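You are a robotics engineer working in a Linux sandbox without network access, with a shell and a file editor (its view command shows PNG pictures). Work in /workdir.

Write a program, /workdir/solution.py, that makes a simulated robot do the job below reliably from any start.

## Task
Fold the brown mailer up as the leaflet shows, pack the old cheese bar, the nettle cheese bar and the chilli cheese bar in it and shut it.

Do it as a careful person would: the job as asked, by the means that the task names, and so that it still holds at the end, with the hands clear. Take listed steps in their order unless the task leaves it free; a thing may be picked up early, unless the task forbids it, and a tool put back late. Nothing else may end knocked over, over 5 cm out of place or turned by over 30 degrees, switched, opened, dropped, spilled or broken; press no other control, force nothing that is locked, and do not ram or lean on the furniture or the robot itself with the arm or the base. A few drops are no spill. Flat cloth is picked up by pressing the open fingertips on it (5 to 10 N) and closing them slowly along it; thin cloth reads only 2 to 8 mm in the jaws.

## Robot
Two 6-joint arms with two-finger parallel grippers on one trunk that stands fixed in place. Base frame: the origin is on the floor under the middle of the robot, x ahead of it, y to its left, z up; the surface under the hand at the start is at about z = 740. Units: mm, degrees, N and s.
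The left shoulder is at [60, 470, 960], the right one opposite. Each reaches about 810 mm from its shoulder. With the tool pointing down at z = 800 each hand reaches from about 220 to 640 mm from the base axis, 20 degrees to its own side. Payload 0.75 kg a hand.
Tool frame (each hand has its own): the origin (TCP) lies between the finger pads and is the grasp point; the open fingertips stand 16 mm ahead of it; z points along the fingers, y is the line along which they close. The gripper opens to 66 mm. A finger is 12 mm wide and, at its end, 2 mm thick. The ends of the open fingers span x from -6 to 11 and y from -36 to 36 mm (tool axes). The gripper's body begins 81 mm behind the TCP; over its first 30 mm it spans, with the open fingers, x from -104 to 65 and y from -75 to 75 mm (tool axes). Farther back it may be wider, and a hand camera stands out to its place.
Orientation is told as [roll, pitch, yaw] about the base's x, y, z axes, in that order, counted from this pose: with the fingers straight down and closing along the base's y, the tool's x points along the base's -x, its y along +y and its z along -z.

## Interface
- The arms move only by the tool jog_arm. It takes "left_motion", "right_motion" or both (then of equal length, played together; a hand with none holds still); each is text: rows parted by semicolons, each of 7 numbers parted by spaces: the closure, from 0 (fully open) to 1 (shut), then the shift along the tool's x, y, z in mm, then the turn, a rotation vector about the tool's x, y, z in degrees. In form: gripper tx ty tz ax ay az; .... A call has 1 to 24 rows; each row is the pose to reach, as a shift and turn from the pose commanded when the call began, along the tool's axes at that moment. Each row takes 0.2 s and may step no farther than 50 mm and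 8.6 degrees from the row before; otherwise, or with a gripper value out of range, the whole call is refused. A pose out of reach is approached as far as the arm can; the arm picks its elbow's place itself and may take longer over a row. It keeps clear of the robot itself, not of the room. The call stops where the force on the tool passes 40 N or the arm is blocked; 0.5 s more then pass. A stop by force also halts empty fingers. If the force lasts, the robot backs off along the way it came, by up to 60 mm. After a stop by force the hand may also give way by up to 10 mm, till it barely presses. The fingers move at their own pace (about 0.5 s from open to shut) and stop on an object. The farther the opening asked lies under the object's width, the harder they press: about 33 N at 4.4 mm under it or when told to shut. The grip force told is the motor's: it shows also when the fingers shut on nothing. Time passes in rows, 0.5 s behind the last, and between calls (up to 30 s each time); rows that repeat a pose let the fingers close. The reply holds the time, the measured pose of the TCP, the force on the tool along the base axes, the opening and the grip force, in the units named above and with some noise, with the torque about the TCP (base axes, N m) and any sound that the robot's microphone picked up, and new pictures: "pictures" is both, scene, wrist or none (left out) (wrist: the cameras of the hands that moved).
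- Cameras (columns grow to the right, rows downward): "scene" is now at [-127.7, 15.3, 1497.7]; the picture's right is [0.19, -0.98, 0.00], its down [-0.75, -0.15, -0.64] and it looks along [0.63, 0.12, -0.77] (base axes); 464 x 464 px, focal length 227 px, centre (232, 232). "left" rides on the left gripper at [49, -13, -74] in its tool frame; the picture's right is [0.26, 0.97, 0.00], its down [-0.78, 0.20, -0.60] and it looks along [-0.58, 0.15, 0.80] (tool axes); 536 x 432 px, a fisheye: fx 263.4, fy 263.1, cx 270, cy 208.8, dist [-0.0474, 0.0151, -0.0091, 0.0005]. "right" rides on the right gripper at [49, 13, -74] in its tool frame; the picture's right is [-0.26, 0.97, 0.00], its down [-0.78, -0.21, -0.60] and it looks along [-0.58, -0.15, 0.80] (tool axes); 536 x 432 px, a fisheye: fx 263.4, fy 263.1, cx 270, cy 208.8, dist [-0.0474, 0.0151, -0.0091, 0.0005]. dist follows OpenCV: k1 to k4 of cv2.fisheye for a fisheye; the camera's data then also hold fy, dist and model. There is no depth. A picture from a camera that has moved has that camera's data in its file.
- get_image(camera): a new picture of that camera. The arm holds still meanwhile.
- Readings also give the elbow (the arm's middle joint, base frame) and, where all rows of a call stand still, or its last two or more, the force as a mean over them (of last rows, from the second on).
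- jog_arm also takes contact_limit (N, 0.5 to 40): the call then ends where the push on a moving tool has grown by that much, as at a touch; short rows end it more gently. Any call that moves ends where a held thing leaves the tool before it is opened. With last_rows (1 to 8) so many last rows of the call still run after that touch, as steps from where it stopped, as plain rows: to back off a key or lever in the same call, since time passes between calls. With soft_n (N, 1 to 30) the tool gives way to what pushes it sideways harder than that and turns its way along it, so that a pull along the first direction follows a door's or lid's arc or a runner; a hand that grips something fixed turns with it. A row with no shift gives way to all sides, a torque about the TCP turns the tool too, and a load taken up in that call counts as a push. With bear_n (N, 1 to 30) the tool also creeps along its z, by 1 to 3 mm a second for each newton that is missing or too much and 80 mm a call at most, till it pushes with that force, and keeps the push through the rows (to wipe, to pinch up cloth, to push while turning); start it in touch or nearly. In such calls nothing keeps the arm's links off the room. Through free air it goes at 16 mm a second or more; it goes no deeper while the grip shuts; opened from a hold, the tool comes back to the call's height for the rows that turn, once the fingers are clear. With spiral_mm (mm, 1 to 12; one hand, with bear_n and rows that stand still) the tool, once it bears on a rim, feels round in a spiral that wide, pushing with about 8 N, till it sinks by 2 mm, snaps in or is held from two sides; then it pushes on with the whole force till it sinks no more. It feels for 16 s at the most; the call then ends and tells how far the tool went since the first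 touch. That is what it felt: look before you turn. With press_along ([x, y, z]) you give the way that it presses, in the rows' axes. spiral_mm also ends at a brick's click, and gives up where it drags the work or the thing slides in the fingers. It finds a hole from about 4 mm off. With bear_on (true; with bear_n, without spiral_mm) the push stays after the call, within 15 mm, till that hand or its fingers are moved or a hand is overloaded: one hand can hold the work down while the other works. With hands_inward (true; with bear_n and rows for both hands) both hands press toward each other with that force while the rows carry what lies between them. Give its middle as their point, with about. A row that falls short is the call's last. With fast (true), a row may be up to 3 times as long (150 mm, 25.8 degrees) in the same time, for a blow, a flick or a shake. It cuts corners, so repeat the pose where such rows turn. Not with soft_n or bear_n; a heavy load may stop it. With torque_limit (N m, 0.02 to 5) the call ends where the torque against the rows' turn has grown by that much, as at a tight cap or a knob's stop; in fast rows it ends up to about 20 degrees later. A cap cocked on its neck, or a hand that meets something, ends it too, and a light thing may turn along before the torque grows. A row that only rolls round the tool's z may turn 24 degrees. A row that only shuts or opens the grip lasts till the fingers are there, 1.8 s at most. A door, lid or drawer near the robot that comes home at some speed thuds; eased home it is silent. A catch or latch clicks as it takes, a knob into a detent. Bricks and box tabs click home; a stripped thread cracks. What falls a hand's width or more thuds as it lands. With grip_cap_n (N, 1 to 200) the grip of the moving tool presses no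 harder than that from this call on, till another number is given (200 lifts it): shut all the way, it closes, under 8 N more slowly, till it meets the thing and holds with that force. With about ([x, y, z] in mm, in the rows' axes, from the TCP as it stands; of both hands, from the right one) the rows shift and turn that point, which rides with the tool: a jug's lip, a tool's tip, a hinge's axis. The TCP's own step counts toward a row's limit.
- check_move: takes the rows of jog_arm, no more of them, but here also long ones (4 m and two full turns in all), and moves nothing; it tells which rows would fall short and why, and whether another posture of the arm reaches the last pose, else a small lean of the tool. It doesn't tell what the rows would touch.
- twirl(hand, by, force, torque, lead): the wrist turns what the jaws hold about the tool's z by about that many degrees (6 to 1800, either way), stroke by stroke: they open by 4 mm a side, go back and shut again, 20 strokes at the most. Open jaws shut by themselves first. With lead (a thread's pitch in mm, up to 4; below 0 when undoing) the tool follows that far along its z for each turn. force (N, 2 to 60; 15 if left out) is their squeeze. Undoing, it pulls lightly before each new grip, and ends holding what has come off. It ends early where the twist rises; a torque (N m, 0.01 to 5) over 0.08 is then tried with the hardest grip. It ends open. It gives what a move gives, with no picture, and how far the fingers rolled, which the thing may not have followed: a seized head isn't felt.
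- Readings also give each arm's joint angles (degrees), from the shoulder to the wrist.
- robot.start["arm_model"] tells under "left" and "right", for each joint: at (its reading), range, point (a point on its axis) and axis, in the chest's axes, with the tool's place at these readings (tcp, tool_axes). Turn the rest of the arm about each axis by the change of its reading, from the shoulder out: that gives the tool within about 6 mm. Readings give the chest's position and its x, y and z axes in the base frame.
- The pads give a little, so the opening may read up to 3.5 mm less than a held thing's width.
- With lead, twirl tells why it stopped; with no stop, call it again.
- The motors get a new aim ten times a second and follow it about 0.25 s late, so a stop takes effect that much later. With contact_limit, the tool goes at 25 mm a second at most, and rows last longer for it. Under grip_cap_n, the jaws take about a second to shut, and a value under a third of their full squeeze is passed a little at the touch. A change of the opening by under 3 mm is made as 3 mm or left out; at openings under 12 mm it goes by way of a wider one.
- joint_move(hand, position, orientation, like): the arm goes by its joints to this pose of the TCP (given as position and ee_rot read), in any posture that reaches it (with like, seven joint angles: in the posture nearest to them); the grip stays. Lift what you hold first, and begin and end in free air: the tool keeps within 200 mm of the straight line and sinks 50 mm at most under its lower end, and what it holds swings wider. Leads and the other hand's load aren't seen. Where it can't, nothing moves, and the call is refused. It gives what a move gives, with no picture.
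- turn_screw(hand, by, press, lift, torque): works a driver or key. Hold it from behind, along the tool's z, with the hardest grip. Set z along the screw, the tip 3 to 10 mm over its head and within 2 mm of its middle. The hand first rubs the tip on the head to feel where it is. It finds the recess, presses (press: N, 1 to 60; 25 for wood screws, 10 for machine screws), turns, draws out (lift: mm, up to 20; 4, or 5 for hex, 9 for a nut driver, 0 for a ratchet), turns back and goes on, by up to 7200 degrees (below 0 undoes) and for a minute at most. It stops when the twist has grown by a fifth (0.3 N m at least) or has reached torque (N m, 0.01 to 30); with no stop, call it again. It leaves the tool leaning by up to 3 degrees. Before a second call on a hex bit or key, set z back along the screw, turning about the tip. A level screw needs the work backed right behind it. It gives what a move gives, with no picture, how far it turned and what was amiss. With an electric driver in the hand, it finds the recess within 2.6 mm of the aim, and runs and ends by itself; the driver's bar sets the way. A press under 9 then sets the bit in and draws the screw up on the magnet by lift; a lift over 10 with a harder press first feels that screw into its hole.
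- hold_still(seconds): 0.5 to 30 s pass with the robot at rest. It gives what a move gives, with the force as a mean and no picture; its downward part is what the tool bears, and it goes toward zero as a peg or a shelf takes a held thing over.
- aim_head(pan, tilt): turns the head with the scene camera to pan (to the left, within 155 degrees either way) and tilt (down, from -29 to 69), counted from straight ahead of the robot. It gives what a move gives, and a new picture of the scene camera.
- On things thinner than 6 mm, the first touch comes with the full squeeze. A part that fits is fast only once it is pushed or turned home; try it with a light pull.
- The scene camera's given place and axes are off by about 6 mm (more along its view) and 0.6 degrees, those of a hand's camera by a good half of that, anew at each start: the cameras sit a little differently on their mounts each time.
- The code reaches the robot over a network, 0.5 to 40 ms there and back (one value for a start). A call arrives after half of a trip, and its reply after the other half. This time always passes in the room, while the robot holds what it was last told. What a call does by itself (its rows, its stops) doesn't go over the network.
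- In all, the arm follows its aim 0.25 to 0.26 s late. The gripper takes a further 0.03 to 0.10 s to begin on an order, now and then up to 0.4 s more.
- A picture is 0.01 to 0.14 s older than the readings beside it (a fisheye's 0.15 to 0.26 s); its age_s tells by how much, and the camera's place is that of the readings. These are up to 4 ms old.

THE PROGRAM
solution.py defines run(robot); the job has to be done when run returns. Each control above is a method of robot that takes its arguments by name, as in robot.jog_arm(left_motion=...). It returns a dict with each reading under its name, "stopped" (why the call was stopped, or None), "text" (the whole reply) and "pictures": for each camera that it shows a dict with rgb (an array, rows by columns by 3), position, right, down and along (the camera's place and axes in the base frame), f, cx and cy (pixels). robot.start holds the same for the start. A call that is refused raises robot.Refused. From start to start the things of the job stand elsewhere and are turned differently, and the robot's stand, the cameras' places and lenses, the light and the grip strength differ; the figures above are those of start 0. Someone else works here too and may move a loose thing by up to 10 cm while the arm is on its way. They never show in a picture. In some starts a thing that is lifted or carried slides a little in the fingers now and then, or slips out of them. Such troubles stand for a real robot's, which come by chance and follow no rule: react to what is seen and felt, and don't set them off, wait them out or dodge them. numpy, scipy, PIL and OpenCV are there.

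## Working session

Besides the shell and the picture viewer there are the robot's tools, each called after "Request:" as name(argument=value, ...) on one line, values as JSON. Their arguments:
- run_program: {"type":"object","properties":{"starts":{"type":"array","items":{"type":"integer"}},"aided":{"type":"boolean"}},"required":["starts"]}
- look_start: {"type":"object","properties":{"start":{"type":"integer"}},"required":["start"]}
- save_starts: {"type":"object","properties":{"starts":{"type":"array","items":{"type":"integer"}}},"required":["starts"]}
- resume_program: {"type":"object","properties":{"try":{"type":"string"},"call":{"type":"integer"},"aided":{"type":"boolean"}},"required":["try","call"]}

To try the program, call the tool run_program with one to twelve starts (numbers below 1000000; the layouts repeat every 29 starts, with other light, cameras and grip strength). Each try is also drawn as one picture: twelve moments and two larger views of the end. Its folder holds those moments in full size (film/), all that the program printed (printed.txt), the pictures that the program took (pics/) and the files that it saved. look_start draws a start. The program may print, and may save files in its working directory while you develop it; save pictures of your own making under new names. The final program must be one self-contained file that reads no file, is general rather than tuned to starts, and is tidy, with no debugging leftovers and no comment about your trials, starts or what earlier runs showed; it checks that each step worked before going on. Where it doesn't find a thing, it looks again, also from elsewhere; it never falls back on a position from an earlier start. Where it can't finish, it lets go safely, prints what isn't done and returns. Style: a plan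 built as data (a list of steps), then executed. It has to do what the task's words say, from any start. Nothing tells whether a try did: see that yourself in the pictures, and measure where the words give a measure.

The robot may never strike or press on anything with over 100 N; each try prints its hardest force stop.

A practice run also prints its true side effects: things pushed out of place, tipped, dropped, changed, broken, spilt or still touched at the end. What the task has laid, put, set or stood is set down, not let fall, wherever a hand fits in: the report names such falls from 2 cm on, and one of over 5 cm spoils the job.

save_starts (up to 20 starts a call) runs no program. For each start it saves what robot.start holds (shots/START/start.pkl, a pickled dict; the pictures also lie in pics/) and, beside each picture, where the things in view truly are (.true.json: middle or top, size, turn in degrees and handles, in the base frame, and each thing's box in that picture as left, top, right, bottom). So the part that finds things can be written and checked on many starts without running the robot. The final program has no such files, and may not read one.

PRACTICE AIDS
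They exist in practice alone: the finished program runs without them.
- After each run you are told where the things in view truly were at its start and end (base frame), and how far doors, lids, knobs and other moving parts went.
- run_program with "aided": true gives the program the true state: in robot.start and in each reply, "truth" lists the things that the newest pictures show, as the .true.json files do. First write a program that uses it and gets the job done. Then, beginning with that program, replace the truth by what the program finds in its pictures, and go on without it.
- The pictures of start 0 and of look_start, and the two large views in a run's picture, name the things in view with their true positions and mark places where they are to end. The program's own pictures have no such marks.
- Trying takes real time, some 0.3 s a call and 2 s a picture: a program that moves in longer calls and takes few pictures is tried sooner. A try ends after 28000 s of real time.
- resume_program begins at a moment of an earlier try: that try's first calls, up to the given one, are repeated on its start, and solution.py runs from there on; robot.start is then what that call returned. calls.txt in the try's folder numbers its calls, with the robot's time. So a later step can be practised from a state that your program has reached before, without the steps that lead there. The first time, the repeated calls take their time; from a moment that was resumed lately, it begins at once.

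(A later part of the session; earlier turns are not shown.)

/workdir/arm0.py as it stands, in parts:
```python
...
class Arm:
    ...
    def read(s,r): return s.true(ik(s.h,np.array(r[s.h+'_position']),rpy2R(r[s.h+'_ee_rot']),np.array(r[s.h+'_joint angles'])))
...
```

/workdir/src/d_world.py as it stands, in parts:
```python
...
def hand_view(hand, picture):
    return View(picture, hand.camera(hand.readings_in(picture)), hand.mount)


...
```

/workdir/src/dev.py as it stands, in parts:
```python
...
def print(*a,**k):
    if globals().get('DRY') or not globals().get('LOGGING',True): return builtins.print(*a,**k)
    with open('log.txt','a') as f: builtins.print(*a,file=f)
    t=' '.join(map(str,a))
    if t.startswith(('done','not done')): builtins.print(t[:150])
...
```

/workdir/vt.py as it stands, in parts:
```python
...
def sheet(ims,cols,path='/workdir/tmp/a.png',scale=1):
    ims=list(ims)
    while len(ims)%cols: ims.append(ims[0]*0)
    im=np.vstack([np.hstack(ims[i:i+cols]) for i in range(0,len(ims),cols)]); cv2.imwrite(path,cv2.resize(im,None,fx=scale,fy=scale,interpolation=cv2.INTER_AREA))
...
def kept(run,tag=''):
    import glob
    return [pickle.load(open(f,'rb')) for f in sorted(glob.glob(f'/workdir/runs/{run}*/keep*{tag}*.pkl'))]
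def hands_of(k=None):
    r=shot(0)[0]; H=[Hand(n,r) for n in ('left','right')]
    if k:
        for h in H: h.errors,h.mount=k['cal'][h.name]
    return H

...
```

Request:
run_program(starts=[0,11,19,3,7,22], aided=true)

```text
start 0: the program ran to its end; ended at 1223 s after 825 calls; force stops 0; side effects: none; picture: runs/074_start0/film.png
truly, at the start (base frame, mm): brown mailer middle [294.0, 18.0, 741.0], turned -78.0 degrees; old cheese bar middle [312.0, 483.0, 749.0], turned 85.0 degrees; brown mailer inside top [298.0, 19.0, 743.0], turned -78.0 degrees; nettle cheese bar middle [341.0, 338.0, 749.0], turned -34.0 degrees; chilli cheese bar middle [487.0, -175.0, 749.0], turned -15.0 degrees; brown mailer front wall middle [208.0, 0.0, 741.0], turned to 0.0 degrees (shut 90.0, open 0.0); brown mailer back wall middle [381.0, 36.0, 741.0], turned to -0.0 degrees (shut 90.0, open 0.0); brown mailer left inner wall middle [254.0, 212.0, 741.0], turned to 0.0 degrees (shut 90.0, open 0.0); brown mailer left back ear middle [354.0, 159.0, 741.0], turned to 0.0 degrees (shut 90.0, open 0.0); brown mailer right outer wall middle [321.0, -112.0, 741.0], turned to -0.0 degrees (shut 90.0, open 0.0); brown mailer left wall top middle [260.0, 180.0, 741.0], turned to 0.0 degrees (shut 90.0, open 0.0); brown mailer right front ear middle [235.0, -123.0, 741.0], turned to -0.0 degrees (shut 90.0, open 0.0); brown mailer left outer wall middle [267.0, 148.0, 741.0], turned to -0.0 degrees (shut 90.0, open 0.0); brown mailer right back ear middle [405.0, -88.0, 741.0], turned to 0.0 degrees (shut 90.0, open 0.0); brown mailer right wall top middle [328.0, -145.0, 741.0], turned to 0.0 degrees (shut 90.0, open 0.0); brown mailer left lid wing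 middle [444.0, 165.0, 741.0], turned to 0.0 degrees (shut 90.0, open 0.0)
truly, at the end (base frame, mm): brown mailer middle [472.0, -15.0, 741.0], turned -100.0 degrees; nettle cheese bar middle [478.0, 42.0, 752.0], turned -14.0 degrees; chilli cheese bar middle [464.0, -14.0, 752.0], turned 171.0 degrees; brown mailer right wall top middle [454.0, -113.0, 801.0], turned to 87.1 degrees (shut 90.0, open 0.0); brown mailer right outer wall middle [454.0, -116.0, 771.0], turned to 89.5 degrees (shut 90.0, open 0.0)
truly, parts that move: brown mailer front wall turns from 90 (shut) to 0 (open) degrees: 0 at the start, 0 to 144.1 on the way, 90.9 at the end; brown mailer back wall turns from 90 (shut) to 0 (open) degrees: -0 at the start, -0 to 143 on the way, 91.3 at the end; brown mailer left inner wall turns from 90 (shut) to 0 (open) degrees: 0 at the start, 0 to 107.1 on the way, 91.5 at the end; brown mailer left back ear turns from 90 (shut) to 0 (open) degrees: 0 at the start, -17.7 to 145.3 on the way, 89.5 at the end; brown mailer right outer wall turns from 90 (shut) to 0 (open) degrees: -0 at the start, -0.1 to 90.5 on the way, 89.5 at the end; brown mailer left wall top turns from 90 (shut) to 0 (open) degrees: 0 at the start, -0.1 to 98.4 on the way, 87.8 at the end; brown mailer right front ear turns from 90 (shut) to 0 (open) degrees: -0 at the start, -21.6 to 153.3 on the way, 89.5 at the end; brown mailer left outer wall turns from 90 (shut) to 0 (open) degrees: -0 at the start, -0.2 to 90.4 on the way, 89.5 at the end
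not done: tuck the lid in; press the lid home

start 11: the program ran to its end; ended at 834 s after 570 calls; force stops 0; side effects: none; picture: runs/074_start11/film.png
truly, at the start (base frame, mm): brown mailer middle [342.0, -30.0, 741.0], turned -74.0 degrees; old cheese bar middle [581.0, 212.0, 749.0], turned 157.0 degrees; brown mailer inside top [346.0, -29.0, 743.0], turned -74.0 degrees; nettle cheese bar middle [538.0, 345.0, 749.0], turned -44.0 degrees; chilli cheese bar middle [528.0, -352.0, 749.0], turned -137.0 degrees; brown mailer right outer wall middle [378.0, -158.0, 741.0], turned to -0.0 degrees (shut 90.0, open 0.0); brown mailer right wall top middle [387.0, -190.0, 741.0], turned to 0.0 degrees (shut 90.0, open 0.0); brown mailer right inner wall middle [395.0, -221.0, 741.0], turned to 0.0 degrees (shut 90.0, open 0.0); brown mailer right front ear middle [292.0, -175.0, 741.0], turned to -0.0 degrees (shut 90.0, open 0.0); brown mailer right back ear middle [460.0, -128.0, 741.0], turned to 0.0 degrees (shut 90.0, open 0.0); brown mailer left inner wall middle [289.0, 161.0, 741.0], turned to 0.0 degrees (shut 90.0, open 0.0); brown mailer left wall top middle [298.0, 130.0, 741.0], turned to 0.0 degrees (shut 90.0, open 0.0); brown mailer left outer wall middle [307.0, 98.0, 741.0], turned to -0.0 degrees (shut 90.0, open 0.0); brown mailer left back ear middle [392.0, 115.0, 741.0], turned to 0.0 degrees (shut 90.0, open 0.0); brown mailer front wall middle [257.0, -54.0, 741.0], turned to 0.0 degrees (shut 90.0, open 0.0); brown mailer back wall middle [428.0, -7.0, 741.0], turned to -0.0 degrees (shut 90.0, open 0.0)
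truly, at the end (base frame, mm): brown mailer middle [376.0, 2.0, 741.0], turned -85.0 degrees; old cheese bar middle [581.0, 212.0, 749.0], turned 157.0 degrees; brown mailer inside top [380.0, 2.0, 743.0], turned -85.0 degrees; nettle cheese bar middle [538.0, 345.0, 749.0], turned -44.0 degrees; chilli cheese bar middle [528.0, -352.0, 749.0], turned -137.0 degrees; brown mailer left lid wing middle [427.0, 120.0, 859.0], turned to 0.0 degrees (shut 90.0, open 0.0); brown mailer right lid wing middle [444.0, -107.0, 859.0], turned to 1.4 degrees (shut 90.0, open 0.0); brown mailer right wall top middle [384.0, -98.0, 801.0], turned to 87.2 degrees (shut 90.0, open 0.0); brown mailer left wall top middle [368.0, 102.0, 801.0], turned to 87.1 degrees (shut 90.0, open 0.0); brown mailer right front ear middle [351.0, -101.0, 770.0], turned to 89.5 degrees (shut 90.0, open 0.0); brown mailer right outer wall middle [384.0, -101.0, 771.0], turned to 89.5 degrees (shut 90.0, open 0.0); brown mailer left outer wall middle [368.0, 105.0, 771.0], turned to 89.5 degrees (shut 90.0, open 0.0); brown mailer right inner wall middle [384.0, -94.0, 772.0], turned to 92.1 degrees (shut 90.0, open 0.0); brown mailer right back ear middle [417.0, -95.0, 770.0], turned to 89.5 degrees (shut 90.0, open 0.0)
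truly, parts that move: brown mailer right outer wall turns from 90 (shut) to 0 (open) degrees: -0 at the start, -0.1 to 90.4 on the way, 89.5 at the end; brown mailer right wall top turns from 90 (shut) to 0 (open) degrees: 0 at the start, -0.1 to 97.7 on the way, 87.2 at the end; brown mailer right inner wall turns from 90 (shut) to 0 (open) degrees: 0 at the start, 0 to 110 on the way, 92.1 at the end; brown mailer right front ear turns from 90 (shut) to 0 (open) degrees: -0 at the start, -22.1 to 151.1 on the way, 89.5 at the end; brown mailer right back ear turns from 90 (shut) to 0 (open) degrees: 0 at the start, -17.8 to 147 on the way, 89.5 at the end; brown mailer left inner wall turns from 90 (shut) to 0 (open) degrees: 0 at the start, 0 to 107.2 on the way, 92.2 at the end; brown mailer left wall top turns from 90 (shut) to 0 (open) degrees: 0 at the start, 0 to 98.3 on the way, 87.1 at the end; brown mailer left outer wall turns from 90 (shut) to 0 (open) degrees: -0 at the start, -0.1 to 90.4 on the way, 89.5 at the end
not done: pack the old cheese bar; pack the nettle cheese bar; pack the chilli cheese bar; bend the lid's left wing and its tuck; bend the lid's right

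start 19: the program ran to its end; ended at 968 s after 676 calls; force stops 0; side effects: none; picture: runs/074_start19/film.png
truly, at the start (base frame, mm): brown mailer middle [370.0, 39.0, 741.0], turned -95.0 degrees; old cheese bar middle [411.0, 369.0, 749.0], turned -141.0 degrees; brown mailer inside top [374.0, 39.0, 743.0], turned -95.0 degrees; nettle cheese bar middle [654.0, 180.0, 749.0], turned -92.0 degrees; chilli cheese bar middle [436.0, -393.0, 749.0], turned 121.0 degrees; brown mailer left inner wall middle [387.0, 236.0, 741.0], turned to 0.0 degrees (shut 90.0, open 0.0); brown mailer left wall top middle [384.0, 204.0, 741.0], turned to 0.0 degrees (shut 90.0, open 0.0); brown mailer left outer wall middle [382.0, 172.0, 741.0], turned to -0.0 degrees (shut 90.0, open 0.0); brown mailer left back ear middle [468.0, 157.0, 741.0], turned to 0.0 degrees (shut 90.0, open 0.0); brown mailer left front ear middle [294.0, 172.0, 741.0], turned to -0.0 degrees (shut 90.0, open 0.0); brown mailer right wall top middle [356.0, -126.0, 741.0], turned to 0.0 degrees (shut 90.0, open 0.0); brown mailer right inner wall middle [353.0, -158.0, 741.0], turned to 0.0 degrees (shut 90.0, open 0.0); brown mailer right outer wall middle [359.0, -93.0, 741.0], turned to -0.0 degrees (shut 90.0, open 0.0); brown mailer right front ear middle [272.0, -79.0, 741.0], turned to -0.0 degrees (shut 90.0, open 0.0); brown mailer left lid wing middle [556.0, 137.0, 741.0], turned to 0.0 degrees (shut 90.0, open 0.0); brown mailer right back ear middle [446.0, -94.0, 741.0], turned to 0.0 degrees (shut 90.0, open 0.0)
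truly, at the end (base frame, mm): brown mailer middle [393.0, 6.0, 741.0], turned -88.0 degrees; old cheese bar middle [403.0, -47.0, 752.0], turned 2.0 degrees; brown mailer inside top [397.0, 7.0, 743.0], turned -88.0 degrees; nettle cheese bar middle [654.0, 180.0, 749.0], turned -92.0 degrees; chilli cheese bar middle [446.0, -496.0, 749.0], turned -34.0 degrees; brown mailer left lid wing middle [449.0, 123.0, 859.0], turned to 0.1 degrees (shut 90.0, open 0.0); brown mailer right lid wing middle [457.0, -105.0, 859.0], turned to 1.4 degrees (shut 90.0, open 0.0); brown mailer left wall top middle [389.0, 107.0, 801.0], turned to 87.9 degrees (shut 90.0, open 0.0); brown mailer right wall top middle [397.0, -94.0, 801.0], turned to 87.2 degrees (shut 90.0, open 0.0); brown mailer left outer wall middle [389.0, 110.0, 771.0], turned to 89.5 degrees (shut 90.0, open 0.0); brown mailer right front ear middle [364.0, -95.0, 770.0], turned to 89.5 degrees (shut 90.0, open 0.0); brown mailer left inner wall middle [389.0, 103.0, 772.0], turned to 91.4 degrees (shut 90.0, open 0.0); brown mailer right outer wall middle [397.0, -97.0, 771.0], turned to 89.5 degrees (shut 90.0, open 0.0); brown mailer right inner wall middle [397.0, -90.0, 772.0], turned to 92.1 degrees (shut 90.0, open 0.0); brown mailer right back ear middle [430.0, -92.0, 770.0], turned to 89.5 degrees (shut 90.0, open 0.0)
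truly, parts that move: brown mailer left inner wall turns from 90 (shut) to 0 (open) degrees: 0 at the start, 0 to 106.5 on the way, 91.4 at the end; brown mailer left wall top turns from 90 (shut) to 0 (open) degrees: 0 at the start, 0 to 98.6 on the way, 87.9 at the end; brown mailer left outer wall turns from 90 (shut) to 0 (open) degrees: -0 at the start, -0.1 to 90.3 on the way, 89.5 at the end; brown mailer left back ear turns from 90 (shut) to 0 (open) degrees: 0 at the start, -16.7 to 144.3 on the way, 89.5 at the end; brown mailer left front ear turns from 90 (shut) to 0 (open) degrees: -0 at the start, -25.3 to 145.1 on the way, 89.5 at the end; brown mailer right wall top turns from 90 (shut) to 0 (open) degrees: 0 at the start, 0 to 95.6 on the way, 87.2 at the end; brown mailer right inner wall turns from 90 (shut) to 0 (open) degrees: 0 at the start, 0 to 110.1 on the way, 92.1 at the end; brown mailer right outer wall turns from 90 (shut) to 0 (open) degrees: -0 at the start, -0.1 to 90.3 on the way, 89.5 at the end
not done: pack the nettle cheese bar; pack the chilli cheese bar; bend the lid's left wing and its tuck; bend the lid's right wing and its tuck; tuck

start 3: the program ran to its end; ended at 1282 s after 852 calls; force stops 0; side effects: none; picture: runs/074_start3/film.png
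truly, at the start (base frame, mm): brown mailer middle [324.0, -38.0, 741.0], turned -92.0 degrees; old cheese bar middle [474.0, 174.0, 749.0], turned 117.0 degrees; brown mailer inside top [328.0, -38.0, 743.0], turned -92.0 degrees; nettle cheese bar middle [381.0, 240.0, 749.0], turned 75.0 degrees; chilli cheese bar middle [524.0, -335.0, 749.0], turned 174.0 degrees; brown mailer right back ear middle [406.0, -167.0, 741.0], turned to 0.0 degrees (shut 90.0, open 0.0); brown mailer right outer wall middle [319.0, -171.0, 741.0], turned to -0.0 degrees (shut 90.0, open 0.0); brown mailer right wall top middle [318.0, -204.0, 741.0], turned to 0.0 degrees (shut 90.0, open 0.0); brown mailer right inner wall middle [317.0, -236.0, 741.0], turned to 0.0 degrees (shut 90.0, open 0.0); brown mailer right lid wing middle [496.0, -158.0, 741.0], turned to 0.0 degrees (shut 90.0, open 0.0); brown mailer left inner wall middle [331.0, 160.0, 741.0], turned to 0.0 degrees (shut 90.0, open 0.0); brown mailer left wall top middle [330.0, 128.0, 741.0], turned to 0.0 degrees (shut 90.0, open 0.0); brown mailer back wall middle [412.0, -41.0, 741.0], turned to -0.0 degrees (shut 90.0, open 0.0); brown mailer left outer wall middle [328.0, 95.0, 741.0], turned to -0.0 degrees (shut 90.0, open 0.0); brown mailer right front ear middle [232.0, -161.0, 741.0], turned to -0.0 degrees (shut 90.0, open 0.0); brown mailer left front ear middle [241.0, 91.0, 741.0], turned to -0.0 degrees (shut 90.0, open 0.0)
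truly, at the end (base frame, mm): brown mailer middle [481.0, -14.0, 741.0], turned -104.0 degrees; nettle cheese bar middle [496.0, 41.0, 752.0], turned -20.0 degrees; chilli cheese bar middle [478.0, -14.0, 752.0], turned 167.0 degrees; brown mailer right wall top middle [457.0, -111.0, 801.0], turned to 87.4 degrees (shut 90.0, open 0.0); brown mailer right outer wall middle [456.0, -114.0, 771.0], turned to 89.5 degrees (shut 90.0, open 0.0)
truly, parts that move: brown mailer right back ear turns from 90 (shut) to 0 (open) degrees: 0 at the start, -5.7 to 147.4 on the way, 89.5 at the end; brown mailer right outer wall turns from 90 (shut) to 0 (open) degrees: -0 at the start, -0 to 90.4 on the way, 89.5 at the end; brown mailer right wall top turns from 90 (shut) to 0 (open) degrees: 0 at the start, -0.1 to 96.9 on the way, 87.4 at the end; brown mailer right inner wall turns from 90 (shut) to 0 (open) degrees: 0 at the start, 0 to 110.6 on the way, 91.9 at the end; brown mailer right lid wing turns from 90 (shut) to 0 (open) degrees: 0 at the start, 0 to 154.7 on the way, 91.6 at the end; brown mailer left inner wall turns from 90 (shut) to 0 (open) degrees: 0 at the start, 0 to 110.1 on the way, 92.6 at the end; brown mailer left wall top turns from 90 (shut) to 0 (open) degrees: 0 at the start, -0.1 to 87.9 on the way, 86.7 at the end; brown mailer back wall turns from 90 (shut) to 0 (open) degrees: -0 at the start, -0 to 143.7 on the way, 91.3 at the end
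not done: tuck the lid in; press the lid home

start 7: the program ran to its end; ended at 1310 s after 876 calls; force stops 1, the hardest at 40 N; side effects: none; picture: runs/074_start7/film.png
truly, at the start (base frame, mm): brown mailer middle [374.0, 99.0, 741.0], turned -116.0 degrees; old cheese bar middle [374.0, 410.0, 749.0], turned 154.0 degrees; brown mailer inside top [378.0, 97.0, 743.0], turned -116.0 degrees; nettle cheese bar middle [506.0, 431.0, 749.0], turned 176.0 degrees; chilli cheese bar middle [487.0, -292.0, 749.0], turned 177.0 degrees; brown mailer right outer wall middle [316.0, -20.0, 741.0], turned to -0.0 degrees (shut 90.0, open 0.0); brown mailer right back ear middle [397.0, -52.0, 741.0], turned to 0.0 degrees (shut 90.0, open 0.0); brown mailer right wall top middle [302.0, -50.0, 741.0], turned to 0.0 degrees (shut 90.0, open 0.0); brown mailer right inner wall middle [287.0, -79.0, 741.0], turned to 0.0 degrees (shut 90.0, open 0.0); brown mailer left inner wall middle [461.0, 277.0, 741.0], turned to 0.0 degrees (shut 90.0, open 0.0); brown mailer right front ear middle [241.0, 24.0, 741.0], turned to -0.0 degrees (shut 90.0, open 0.0); brown mailer back wall middle [454.0, 60.0, 741.0], turned to -0.0 degrees (shut 90.0, open 0.0); brown mailer right lid wing middle [483.0, -80.0, 741.0], turned to 0.0 degrees (shut 90.0, open 0.0); brown mailer left wall top middle [447.0, 248.0, 741.0], turned to 0.0 degrees (shut 90.0, open 0.0); brown mailer left outer wall middle [432.0, 219.0, 741.0], turned to -0.0 degrees (shut 90.0, open 0.0); brown mailer front wall middle [295.0, 138.0, 741.0], turned to 0.0 degrees (shut 90.0, open 0.0)
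truly, at the end (base frame, mm): brown mailer middle [478.0, -11.0, 741.0], turned -102.0 degrees; nettle cheese bar middle [490.0, 43.0, 752.0], turned -14.0 degrees; brown mailer right wall top middle [457.0, -109.0, 801.0], turned to 86.1 degrees (shut 90.0, open 0.0)
truly, parts that move: brown mailer right outer wall turns from 90 (shut) to 0 (open) degrees: -0 at the start, -0.1 to 90.4 on the way, 89.5 at the end; brown mailer right back ear turns from 90 (shut) to 0 (open) degrees: 0 at the start, -0.6 to 146.1 on the way, 89.5 at the end; brown mailer right wall top turns from 90 (shut) to 0 (open) degrees: 0 at the start, 0 to 87.6 on the way, 86.1 at the end; brown mailer right inner wall turns from 90 (shut) to 0 (open) degrees: 0 at the start, 0 to 110.1 on the way, 93.2 at the end; brown mailer left inner wall turns from 90 (shut) to 0 (open) degrees: 0 at the start, 0 to 106.9 on the way, 91.9 at the end; brown mailer right front ear turns from 90 (shut) to 0 (open) degrees: -0 at the start, -23.1 to 148.6 on the way, 89.5 at the end; brown mailer back wall turns from 90 (shut) to 0 (open) degrees: -0 at the start, -0 to 142 on the way, 91.3 at the end; brown mailer right lid wing turns from 90 (shut) to 0 (open) degrees: 0 at the start, 0 to 157.5 on the way, 93.4 at the end
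not done: tuck the lid in; press the lid home

start 22: the program ran to its end; ended at 1200 s after 800 calls; force stops 0; side effects: none; picture: runs/074_start22/film.png
truly, at the start (base frame, mm): brown mailer middle [353.0, 81.0, 741.0], turned -100.0 degrees; old cheese bar middle [450.0, 474.0, 749.0], turned 86.0 degrees; brown mailer inside top [357.0, 80.0, 743.0], turned -100.0 degrees; nettle cheese bar middle [560.0, 316.0, 749.0], turned 177.0 degrees; chilli cheese bar middle [532.0, -158.0, 749.0], turned 78.0 degrees; brown mailer right outer wall middle [331.0, -50.0, 741.0], turned to -0.0 degrees (shut 90.0, open 0.0); brown mailer right wall top middle [325.0, -83.0, 741.0], turned to 0.0 degrees (shut 90.0, open 0.0); brown mailer right inner wall middle [320.0, -115.0, 741.0], turned to 0.0 degrees (shut 90.0, open 0.0); brown mailer right back ear middle [418.0, -58.0, 741.0], turned to 0.0 degrees (shut 90.0, open 0.0); brown mailer right front ear middle [246.0, -29.0, 741.0], turned to -0.0 degrees (shut 90.0, open 0.0); brown mailer back wall middle [441.0, 66.0, 741.0], turned to -0.0 degrees (shut 90.0, open 0.0); brown mailer right lid wing middle [508.0, -61.0, 741.0], turned to 0.0 degrees (shut 90.0, open 0.0); brown mailer front wall middle [266.0, 96.0, 741.0], turned to 0.0 degrees (shut 90.0, open 0.0); brown mailer left inner wall middle [387.0, 276.0, 741.0], turned to 0.0 degrees (shut 90.0, open 0.0); brown mailer lid middle [526.0, 51.0, 741.0], turned to -0.0 degrees (shut 90.0, open 0.0); brown mailer left wall top middle [381.0, 244.0, 741.0], turned to 0.0 degrees (shut 90.0, open 0.0)
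truly, at the end (base frame, mm): brown mailer middle [473.0, -13.0, 741.0], turned -107.0 degrees; old cheese bar middle [463.0, -74.0, 752.0], turned -18.0 degrees; nettle cheese bar middle [493.0, 38.0, 752.0], turned 162.0 degrees; chilli cheese bar middle [480.0, -17.0, 752.0], turned -17.0 degrees; brown mailer right wall top middle [444.0, -109.0, 801.0], turned to 87.4 degrees (shut 90.0, open 0.0); brown mailer right outer wall middle [443.0, -112.0, 771.0], turned to 89.5 degrees (shut 90.0, open 0.0)
truly, parts that move: brown mailer right outer wall turns from 90 (shut) to 0 (open) degrees: -0 at the start, -0.1 to 90.4 on the way, 89.5 at the end; brown mailer right wall top turns from 90 (shut) to 0 (open) degrees: 0 at the start, 0 to 96.3 on the way, 87.4 at the end; brown mailer right inner wall turns from 90 (shut) to 0 (open) degrees: 0 at the start, 0 to 110.4 on the way, 91.8 at the end; brown mailer right back ear turns from 90 (shut) to 0 (open) degrees: 0 at the start, -4.9 to 147.1 on the way, 89.5 at the end; brown mailer right front ear turns from 90 (shut) to 0 (open) degrees: -0 at the start, -21 to 148.6 on the way, 89.5 at the end; brown mailer back wall turns from 90 (shut) to 0 (open) degrees: -0 at the start, -0 to 143.4 on the way, 91.3 at the end; brown mailer right lid wing turns from 90 (shut) to 0 (open) degrees: 0 at the start, 0 to 154.2 on the way, 91.3 at the end; brown mailer front wall turns from 90 (shut) to 0 (open) degrees: 0 at the start, 0 to 143.8 on the way, 90.9 at the end
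not done: tuck the lid in; press the lid home
```

```bash
cd /workdir; for s in 0 3 7 22; do echo "--- $s"; awk '/tuck the lid in/{f=1} f' runs/074_start$s/log.txt | head -24 | cut -c1-150; done
```

```text
--- 0
== 1094 tuck the lid in lead 1
1107 over 39,20,145 e14,-2,28 F-0,4,24 op23 l=-6 t=105
1111 l 25,20,159 e2,-2,14 F-1,2,13 op30 l=3 t=94
1115 l -8,20,140 e10,-3,27 F0,2,25 op30 l=16 t=86
1118 l -31,20,112 e1,1,-0 F2,-2,2 op36 M420,-7 y-3 z741 t0 b=91 l=57 t=61
1122 l -41,20,87 e-1,2,-5 F4,-3,-2 op44 l=72
1126 l -44,20,69 e-0,0,-2 F-3,3,3 op53 l=77
1128 l 6,20,72 e0,1,-2 F-4,5,3 op56 l=84
1130 l 6,20,66 e1,1,0 F-5,6,8 op62 l=86 t=51
1132 l 6,20,62 e1,1,3 F-6,8,15 op65 f=91 t=45
1135 pressed 6,20,62 e1,1,3 F-5,7,15 op65 t=41
1138 off 6,170,147 e-1,3,0 F7,-4,-2 op66 t=48
1147 LOOK 420,-6,-3 d-1.3,1.5,0.1 m0.83/1117 l=55 t=49 Lw=86(92) Rw=89(94)
== 1147 tuck the lid in lead 1
1156 over -39,20,91 e0,-1,1 F-1,0,3 op47 M444,-10 y-7 z741 t0 l=64 t=68
1160 l -41,20,87 e0,1,1 F5,-5,-2 op44 l=68 t=61
1164 l -44,20,69 e-1,-1,-1 F-1,-0,2 op53 l=76
1165 l 6,20,72 e-1,1,-2 F-6,5,3 op56 l=84
1167 l 6,20,66 e-0,2,-0 F-5,5,7 op62 M446,-10 y-7 z741 t0 l=86 t=53
1169 l 6,20,62 e1,2,2 F-5,6,15 op65 t=47
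1172 pressed 6,20,62 e1,2,2 F-4,4,14 op65 t=43
1176 off 6,170,147 e-0,0,-1 F8,-5,-2 op65 l=54 t=48
1183 LOOK 446,-8,-7 d-2.5,2.1,0.0 m0.83/1139 l=56 t=49 Lw=85(92) Rw=88(94)
== 1183 tuck the lid in lead 1
--- 3
== 1147 tuck the lid in lead 1
1160 over 38,20,145 e15,-1,28 F-6,9,20 op22 l=-6 t=105
1164 l 25,20,159 e2,-1,15 F-6,5,12 op30 l=3 t=93
1168 l -8,20,140 e10,-2,28 F-7,9,23 op30 l=15 t=87
1173 l -31,20,112 e5,4,-2 F4,-3,-1 op36 M427,1 y-6 z741 t0 b=91 l=59 t=61
1177 l -41,20,87 e-0,2,-3 F0,3,0 op45 l=71
1181 l -44,20,69 e-2,-1,-1 F-0,-0,3 op53 l=78
1182 l 6,20,72 e-0,1,-1 F-4,5,3 op56 l=84
1184 l 6,20,66 e1,1,1 F-5,6,8 op62 l=86 t=51
1186 l 6,20,62 e1,1,4 F-5,5,15 op65 f=91 t=45
1190 pressed 6,20,62 e1,1,3 F-5,6,16 op65 t=40
1193 off 6,170,147 e-1,1,-1 F6,-4,-3 op65 M426,3 y-6 z741 t0 t=49
1201 LOOK 425,1,-6 d-1.6,-0.0,0.0 m0.83/1128 l=55 t=49 Lw=87(92) Rw=85(92)
== 1201 tuck the lid in lead 1
1211 over -39,20,91 e-1,-0,-1 F-7,5,1 op47 M451,-4 y-10 z741 t0 l=66 t=65
1215 l -41,20,87 e1,2,-1 F5,-2,-3 op44 l=69 t=61
1219 l -44,20,69 e0,1,-1 F-1,1,3 op54 l=76
1221 l 6,20,72 e-1,2,-3 F-6,4,3 op57 l=84
1223 l 6,20,66 e0,2,-0 F-7,6,9 op62 M453,-5 y-10 z741 t0 l=86 t=52
1224 l 6,20,62 e1,2,3 F-6,7,16 op65 t=46
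1228 pressed 6,20,62 e1,2,2 F-7,6,16 op65 t=41
1231 off 6,170,147 e-1,1,-0 F7,-3,-2 op66 l=54 t=49
1239 LOOK 453,-6,-10 d-1.3,0.6,0.1 m0.81/1183 l=56 t=49 Lw=86(92) Rw=84(92)
== 1239 tuck the lid in lead 1
--- 7
== 1178 tuck the lid in lead 1
1191 over 38,20,144 e14,-1,29 F-3,6,22 op22 l=-6 t=105
1195 l 25,20,159 e2,-1,16 F-4,4,13 op30 l=2 t=94
1200 l -8,20,140 e11,-2,28 F1,4,25 op33 l=13 t=90
1204 l -31,20,112 e3,1,0 F3,-1,1 op36 M425,2 y-4 z741 t0 b=91 l=58 t=61
1208 l -41,20,87 e-1,1,-3 F3,-3,0 op45 l=71
1212 l -44,20,69 e-2,-1,-1 F-2,1,5 op54 l=77
1214 l 6,20,72 e-1,1,-2 F-5,4,2 op57 l=84
1216 l 6,20,66 e0,1,1 F-6,6,10 op63 l=86 t=50
1218 l 6,20,62 e1,1,4 F-5,6,15 op65 f=91 t=45
1222 pressed 6,20,62 e1,1,3 F-5,5,15 op65 t=40
1225 off 6,170,147 e-1,0,0 F7,-4,-2 op66 t=49
1233 LOOK 419,3,-4 d-2.5,-0.3,-0.1 m0.82/1123 l=55 t=50 Lw=89(93) Rw=88(93)
== 1233 tuck the lid in lead 1
1242 over -40,20,91 e0,-1,-0 F-7,6,3 op47 M449,-3 y-8 z741 t0 l=65 t=68
1245 l -41,20,87 e-1,0,-1 F5,-4,-4 op44 M452,-3 y-8 z741 t0 l=70 t=61
1249 l -44,20,69 e-1,1,-1 F-2,0,3 op53 l=77
1251 l 6,20,72 e-1,2,-3 F-6,6,2 op56 l=85
1253 l 6,20,66 e1,2,0 F-7,6,8 op62 t=51
1254 l 6,20,62 e1,2,3 F-8,7,15 op65 l=87 t=45
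1258 pressed 6,20,62 e1,2,3 F-7,7,17 op65 t=41
1261 off 6,170,147 e-1,2,-3 F8,-4,-3 op66 l=54 t=49
1269 LOOK 447,-3,-9 d-3.2,-0.8,0.6 m0.81/1166 l=56 t=50 Lw=89(93) Rw=87(93)
== 1269 tuck the lid in lead 1
--- 22
== 1068 tuck the lid in lead 1
1081 over 39,20,145 e13,-2,29 F3,2,24 op23 l=-6 t=105
1085 l 25,20,159 e3,-1,15 F-5,5,13 op30 l=2 t=94
1090 l -8,20,140 e9,-2,28 F1,2,24 op33 l=14 t=88
1094 l -31,20,112 e-2,-1,0 F-5,3,-1 op36 M418,6 y-11 z741 t0 l=56 t=67
1099 l -41,20,87 e-1,2,-4 F2,-1,-1 op46 b=91 l=70 t=64
1102 l -44,20,69 e0,-0,-0 F-1,1,4 op54 M421,4 y-10 z741 t0 l=75
1104 l 6,20,72 e-0,1,-2 F-4,4,3 op57 l=84 t=61
1106 l 6,20,66 e1,1,1 F-6,7,9 op63 l=86 t=51
1108 l 6,20,62 e2,1,3 F-7,6,16 op65 f=91 t=44
1111 pressed 6,20,62 e2,1,3 F-5,6,16 op65 t=41
1114 off 6,170,147 e-1,0,-1 F8,-4,-3 op66 l=54 t=49
1122 LOOK 414,4,-10 d-3.0,0.1,-0.6 m0.84/1135 l=55 t=49 Lw=89(93) Rw=88(91)
== 1122 tuck the lid in lead 1
1132 over -39,20,91 e0,-1,1 F-2,1,4 op46 M446,-4 y-13 z741 t0 l=64 t=68
1135 l -41,20,87 e0,-1,1 F5,-5,-2 op46 l=67 t=62
1139 l -44,20,69 e-1,-0,-1 F-1,-0,4 op53 l=76
1140 l 6,20,72 e-1,1,-3 F-7,4,3 op57 l=84
1142 l 6,20,66 e0,1,0 F-9,7,9 op62 M448,-5 y-13 z741 t0 l=86 t=52
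1144 l 6,20,62 e1,1,3 F-6,5,15 op65 t=46
1147 pressed 6,20,62 e1,1,3 F-6,5,15 op65 t=42
1150 off 6,170,147 e0,0,-3 F8,-3,-2 op66 l=54 t=49
1158 LOOK 440,-5,-13 d-3.0,-0.4,-0.4 m0.83/1136 l=56 t=49 Lw=89(93) Rw=87(91)
== 1158 tuck the lid in lead 1
```

```bash
cd /workdir && for s in 11 19; do echo "--- $s"; awk '/pack the old/{f=1} f' runs/074_start$s/log.txt | head -30 | cut -c1-150; done; grep -H "^[a-z].*: " runs/074_start*/log.txt | grep -v "not done" | cut -c9-200
```

```text
--- 11
== 707 pack the old cheese bar lead -1
    old 0.67 [589.5 203.7 154. ]
    nettle 0.59 [541.2 334.5 133. ]
    chilli 0.58 [ 527.  -364.2   43. ]
    old left 0 28 0.47 [586.7 211.  148. ] [ 1.8  6.1 -9. ]
pack the old cheese bar: the old bar is not where it was
738 LOOK 381,-5,4 d0.7,0.0,-0.0 m0.90/1023 
   in box old 0.39 [414.3 -50.6  10. ] [-170.7 -255.5   33. ]
== 738 pack the old cheese bar lead -1
    old 0.67 [589.5 203.8 156. ]
    nettle 0.59 [541.2 334.5 133. ]
    chilli 0.58 [ 527.  -364.2   43. ]
    old left 0 28 0.47 [652.7 176.4 156. ] [ 67.8 -28.5  -1. ]
pack the old cheese bar: the old bar is not where it was
768 LOOK 381,-5,4 d0.9,-0.0,-0.0 m0.90/1032 
   in box old 0.38 [414.2 -50.5  10. ] [-170.7 -255.5   33. ]
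== 768 pack the old cheese bar lead -1
    old 0.68 [589.5 203.8 156. ]
    nettle 0.59 [541.2 334.5 133. ]
    chilli 0.58 [ 527.  -364.2   43. ]
    old left 0 28 0.48 [587.3 211.9 148. ] [ 2.4  7.  -9. ]
pack the old cheese bar: the old bar is not where it was
799 LOOK 381,-5,4 d0.8,0.1,-0.0 m0.90/1027 
   in box old 0.39 [414.  -48.6  10. ] [-170.9 -253.5   33. ]
== 799 pack the old cheese bar lead -1
    old 0.67 [589.5 203.8 156. ]
    nettle 0.59 [542.  335.1 133. ]
    chilli 0.58 [ 527.  -364.2   43. ]
    old left 0 28 0.47 [652.7 176.4 156. ] [ 67.8 -28.5  -1. ]
pack the old cheese bar: the old bar is not where it was
--- 19
== 777 pack the old cheese bar lead 1
    old 0.76 [437.6 480.7 152. ]
    nettle 0.60 [648. 175.  88.]
    chilli 0.77 [ 443.4 -505.6  146. ]
    old left 180 16 0.82 [438.  481.6 152. ] [ 3.2  0.7 -1. ]
796 grip 2,0,6 e1,-1,-2 F1,0,4 op46 click, click
   in hand 0.79 [-1.  0.] 0 [ 2.  -1.3 -1. ]
807 down 8,-34,8 e-2,1,2 F-7,12,7 op46
816 off -18,200,120 e3,1,0 F5,-6,-2 op0
830 LOOK 393,4,2 d0.5,-0.3,0.5 m0.92/1032 
   in box old 0.68 [402.2 -50.9   2. ] [-0.7 -1.8  0. ]
== 830 pack the nettle cheese bar lead 1
    nettle 0.60 [648. 175.  88.]
    chilli 0.77 [ 443.4 -505.6  146. ]
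    nettle left 0 46 0.43 [654.4 179.3  85. ] [ 0.5  1.4 -3. ]
pack the nettle cheese bar: the nettle bar is not where it was
863 LOOK 394,4,2 d0.7,-0.1,0.5 m0.91/1041 
   in box nettle 0.19 [418.9  51.5  -6. ] [-234.9 -126.4   86. ]
== 863 pack the nettle cheese bar lead 1
    nettle 0.60 [648. 175.  88.]
    chilli 0.77 [ 443.4 -505.6  146. ]
    nettle left 0 46 0.45 [654.4 179.3  83. ] [ 0.5  1.4 -5. ]
pack the nettle cheese bar: the nettle bar is not where it was
897 LOOK 393,4,2 d0.6,-0.3,0.4 m0.90/1057 
   in box nettle 0.20 [419.1  51.7  -6. ] [-234.8 -126.2   86. ]
== 897 pack the nettle cheese bar lead 1
    nettle 0.60 [648. 175.  88.]
    chilli 0.78 [ 443.4 -505.6  146. ]
    nettle left 0 46 0.44 [654.4 179.3  85. ] [ 0.5  1.4 -3. ]
pack the nettle cheese bar: the nettle bar is not where it was
_start11/log.txt:pack the old cheese bar: the old bar is not where it was
_start11/log.txt:pack the old cheese bar: the old bar is not where it was
_start11/log.txt:pack the old cheese bar: the old bar is not where it was
_start11/log.txt:pack the old cheese bar: the old bar is not where it was
_start19/log.txt:pack the nettle cheese bar: the nettle bar is not where it was
_start19/log.txt:pack the nettle cheese bar: the nettle bar is not where it was
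_start19/log.txt:pack the nettle cheese bar: the nettle bar is not where it was
_start19/log.txt:pack the nettle cheese bar: the nettle bar is not where it was
_start3/log.txt:pack the nettle cheese bar: stopped in row 5 (left hand): the held thing left the tool; the commanded pose is now the measured one
_start7/log.txt:raise the front wall: stopped in row 15 (left hand): the force on the tool passed its limit at 40 N (the readings are from after the stop); the commanded pose is now the measur
_start7/log.txt:pack the nettle cheese bar: stopped in row 5 (left hand): the held thing left the tool; the commanded pose is now the measured one
```

```bash
cd /workdir && grep -B24 -m1 "tuck the lid in" runs/074_start0/log.txt | cut -c1-150; diff <(sed -n '/^def close_lid/,/^    rig.wait(8)/p' runs/073_start0/solution.py) <(sed -n '/^def tuck_in/,/^    rig.wait(3)/p' runs/074_start0/solution.py) | head -50
```

```text
    chilli right 180 16 0.86 [ 558.  -260.6  171. ] [0.6 0.4 0. ]
905 grip 2,-0,6 e1,1,-0 F1,-0,4 op46
   in hand 0.77 [-1.  0.] -0 [ 2.1 -0.1  0. ]
916 down 8,-0,8 e-1,0,2 F-5,8,6 op46
921 off -18,200,120 e1,1,0 F4,-5,-2 op54
935 LOOK 385,-3,-2 d1.4,1.0,0.1 m0.90/1055 
   in box chilli 0.77 [387.5  -1.1  -2. ] [-0.9  2.9  0. ]
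== 935 bend the lid's left wing and its tuck lead 1
951 clamp 59,66,195 e0,-2,2 F-1,2,2 op2 Rt=88 b=89 f=89
959 bent 34,66,166 e-6,-4,-3 F-3,0,2 op2 M383,-2 y-3 z742 t0 l=4 t=108
963 off 17,116,195 e-1,-1,1 F4,-3,-5 op36 t=61
975 clamp 59,114,117 e3,-2,2 F-5,3,2 op2
979 bent 35,95,116 e3,1,2 F-1,6,3 op2 Lw=82
982 off 8,144,140 e1,-2,3 F5,-5,-5 op36 Lw=40
992 over 40,61,114 e0,0,2 F-6,6,3 op21 Lw=155 l=-1
1003 off 21,174,144 e-1,1,-0 F7,-3,-4 op49 Lw=92
1024 LOOK 386,-2,-2 d1.2,0.6,-0.1 m0.91/1230 t=57(60) Lw=86(92)
== 1024 bend the lid's right wing and its tuck lead 1
1044 clamp 58,114,117 e2,-1,2 F-5,4,3 op2 M383,-4 y-2 z741 t0
1048 bent 35,95,116 e2,2,2 F-1,5,2 op2 Rw=82
1051 off 8,144,140 e1,0,2 F5,-4,-5 op36 Rw=40
1061 over 40,61,114 e1,-0,2 F-4,6,2 op21 Rw=154
1073 off 21,174,144 e-0,2,-0 F8,-3,-5 op51 Rw=94
1094 LOOK 387,-4,-1 d0.3,0.8,0.5 m0.92/1303 t=56(60) Lw=86(92) Rw=90(94)
== 1094 tuck the lid in lead 1
1,2c1,4
< def close_lid(rig, over=150):
<     """Bend the tuck in with the front finger while the other one takes the lid down, then press the lid home."""
---
> def tuck_in(rig):
>     """Bend the tuck in with the front finger while the other one takes the lid down."""
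>     upright = leaning(90, 25, 90)
> 
5c7
<         turn = rot(0, -0.2 * lid, 0) @ leaning(90, 25, 90)
---
>         turn = rot(0, -0.2 * lid, 0) @ upright
11,13c13,14
<     def press(lid, x, gap, force):
<         return Way(at=on('lid', {**rig.angles, 'lid': lid}, x, 20, 0), turn=rot(0, -8, 0) @ leaning(90, 25, 90), finger=-1,
<                    gap=gap, push=(0, 0, -force), speed=30)
---
>     def rock(z, tilt, gap, force):
>         return Way(at=(6, 20, z), turn=rot(0, tilt, 0) @ upright, finger=-1, gap=gap, push=(0, 0, -force), time=1.0)
15,17c16,19
<     bend = [wedge(np.interp(tuck, (60, 110), (3, 0)), tuck, 36) for tuck in np.linspace(70, over, 5)]
<     carry = [wedge(lid, 120, 32) for lid in (4, 25, 45, 60, 70)]
<     home = [press(74, TUCK_X - 42, OPEN, 4), press(89, TUCK_X - 36, OPEN, 5), press(90, TUCK_X - 36, OPEN, 16)]
---
>     start = np.clip(rig.angles['lid'], 0, 58)
>     bend = [wedge(start + np.interp(tuck, (60, 110), (3, 0)), tuck, 36) for tuck in np.linspace(70, min(150, 175 - start), 5)]
>     carry = [wedge(lid, 120, 32) for lid in (4, 25, 45, 60, 70) if lid > start]
>     down = [rock(72, -3, 56, 4), rock(66.5, 4, 62, 6), rock(LID_TOP, 9, OPEN, 10)]       # the front finger stays over the wall
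19c21
<     rig.jump(rig.near, Way(at=bend[0].at + (0, 30, 45), turn=bend[0].turn, finger=1), bend + carry + home)
---
>     rig.jump(rig.near, Way(at=bend[0].at + (0, 30, 45), turn=bend[0].turn, finger=1), bend + carry + down)
25,26c27,30
<         rig.move([way]); rig.insist(); say(rig, 'l')
<     for way in home:
---
>         rig.move([way])
>         rig.insist()
>         say(rig, 'l')
>     for way in down:
28c32
<     rig.wait(8)
---
>     rig.wait(3)
```

```bash
cd /workdir && for s in 3 7; do echo "--- $s"; awk '/pack the nettle/{f=1} f' runs/074_start$s/log.txt | head -21 | cut -c1-150; done; awk '/raise the front/{f=1} f' runs/074_start7/log.txt | head -14 | cut -c1-150; grep -h "pinch\|lifted" runs/074_start*/log.txt | sed 's/.* F\([-0-9,]*\) op\([0-9]*\).*/\1\/\2/' | tr '\n' ' '
```

```text
--- 3
== 836 pack the nettle cheese bar lead 1
    nettle 0.59 [573.7 274.8 129. ]
    chilli 0.70 [ 525.6 -341.    -8. ]
    nettle left 180 16 0.78 [578.  278.9 131. ] [ 0.9  2.  -1. ]
853 grip 2,0,6 e1,1,0 F-3,-3,4 op46
pack the nettle cheese bar: stopped in row 5 (left hand): the held thing left the tool; the commanded pose is now the measured one
875 LOOK 386,4,-2 d1.1,-0.1,0.2 m0.90/1031 
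   in box nettle 0.24 [358.8  46.4  90. ] [-219.3 -235.6  -49. ]
== 875 pack the nettle cheese bar lead 1
    nettle 0.60 [575.8 280.1 137. ]
    chilli 0.70 [ 526.2 -337.2  173. ]
    nettle left 180 16 0.76 [579.9 284.5 139. ] [1.7 2.5 0. ]
892 grip 2,0,6 e-1,-1,-1 F-4,-2,3 op46
   in hand 0.68 [-1. -2.] 0 [-0.3 -2.1 -1. ]
910 down 8,34,8 e0,-1,4 F-3,3,8 op46
919 off -18,200,120 e-1,-0,-0 F4,-5,-2 op0
934 LOOK 387,4,-2 d1.5,-0.0,0.2 m0.92/1033 
   in box nettle 0.62 [397.7  51.  169. ] [ 0.5 -7.  -2. ]
== 934 pack the chilli cheese bar lead 1
    chilli 0.70 [ 525.6 -341.    -8. ]
    chilli right 180 16 0.85 [ 524.5 -339.2   -6. ] [-0.7 -2.1  0. ]
--- 7
== 876 pack the nettle cheese bar lead 1
    nettle 0.57 [503.9 431.9  -4. ]
    chilli 0.73 [ 483.3 -382.7  161. ]
    nettle left 180 16 0.75 [503.8 430.9  -6. ] [ 0.8 -0.1 -2. ]
893 grip 2,-0,6 e1,-1,-2 F3,-1,2 op46
pack the nettle cheese bar: stopped in row 5 (left hand): the held thing left the tool; the commanded pose is now the measured one
915 LOOK 379,7,-4 d0.4,-0.4,-0.3 m0.89/1039 
   in box nettle 0.28 [350.9  49.4  90. ] [-148.2 -381.6  -85. ]
== 915 pack the nettle cheese bar lead 1
    nettle 0.57 [498.9 432.   -4. ]
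    chilli 0.73 [ 483.3 -382.7  161. ]
    nettle left 180 16 0.74 [498.8 431.   -6. ] [-0.2 -0.  -1. ]
932 grip 2,-0,6 e1,-1,-2 F0,-1,3 op46
   in hand 0.69 [-3.9 -2.2] 2 [-1.2 -1.7  0. ]
943 down 11,34,8 e-2,-0,1 F-2,2,3 op46
952 off -18,200,120 e1,-0,1 F6,-6,-2 op0
968 LOOK 380,7,-4 d0.5,-1.2,-0.4 m0.87/1050 
   in box nettle 0.61 [390.8  51.2 169. ] [-2.3 -9.9 -1. ]
== 968 pack the chilli cheese bar lead 1
    chilli 0.73 [ 483.3 -382.7  161. ]
    chilli right 180 16 0.81 [ 480.7 -380.9  161. ] [-3.3 -1.   0. ]
== 307 raise the front wall lead 1
318 pinch -56,35,2 e-3,1,-0 F-6,5,26 op61 M368,10 y-4 z742 t0 b=82
raise the front wall: stopped in row 15 (left hand): the force on the tool passed its limit at 40 N (the readings are from after the stop); the comman
341 LOOK 367,9,-4 d-1.0,0.4,-0.0 m0.81/1157 
== 341 raise the front wall lead 1
352 pinch -56,35,2 e-3,0,-0 F-6,5,26 op60 M370,9 y-4 z742 t0 f=10
361 lifted -56,35,2 e-4,1,0 F-7,8,29 op56 f=40
374 LOOK 369,8,-4 d-0.1,0.0,0.2 m0.89/1115 f=15?
388 hold 28,-36,3 e0,1,-0 F1,2,23 op0 M372,8 y-4 z741 t0 f=19
394 over -19,35,30 e-4,-2,2 F-12,7,11 op46 Lfe=-14 Rfe=-14 f=142
409 off -85,175,139 e-1,-1,1 F5,-4,-3 op62 Lfe=-10 Rfe=-10
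424 LOOK 369,8,-4 d-0.2,-0.4,0.1 m0.86/1192 f=88? Lfe=-11 Rfe=-11
== 424 fold the left ears in lead 1
438 hold -26,-42,2 e1,1,-0 F-1,-1,24 op0 f=84
-7,9,28/56 -6,8,26/54 -6,9,28/61 -8,11,28/60 -5,5,29/60 -6,7,29/58 -5,3,27/59 -7,7,31/55 -4,5,21/57 -4,6,25/55 -3,3,25/60 -6,8,27/59 -4,3,28/59 -5,5,30/55 -5,7,29/60 -6,8,30/58 -4,6,25/58 -7,8,27/56 -6,9,27/62 -7,11,30/60 -3,4,26/61 -6,6,30/59 -4,5,27/61 -5,5,28/59 -3,4,21/57 -7,8,26/55 -4,6,26/61 -4,6,28/60 -3,2,29/59 -3,3,31/55 -4,2,26/59 -3,3,30/55 -6,6,25/58 -7,8,28/56 -5,4,25/62 -6,9,30/60 -3,4,24/58 -4,4,30/55 -5,3,29/59 -3,3,28/55 -5,4,25/59 -7,7,27/56 -6,5,26/61 -6,5,26/60 -7,8,29/56 -4,6,28/59 -6,7,30/54 -4,3,27/61 -7,5,29/59 
```

```bash
cd /workdir && cat > tmp/v1.py <<'E'
exec(open('/workdir/vt.py').read())
ims=[]
for run,idx in (('074_start11',[-1]),('074_start19',[-1,-5])):
    ks=kept(run,'bar')
    for i in idx:
        k=ks[i]; pic,name,hn=k['data']; h=[h for h in hands_of(k) if h.name==hn][0]; v=hand_view(h,pic)
        im=np.clip(v.rgb[:,:,::-1]*150,0,255).astype(np.uint8); im[v.clear==0]//=2; ims.append(im[::-1,::-1].copy()); print(name,hn,v.position,k['bars'].get(name))
sheet(ims,3,scale=.8)
E
python3 tmp/v1.py
```

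```text
old left [512.43 224.99 886.18] [589.46 203.78 156.  ]
nettle left [606.05 255.6  858.5 ] [648.   174.97  88.  ]
old left [400.41 208.15 922.25] None
```

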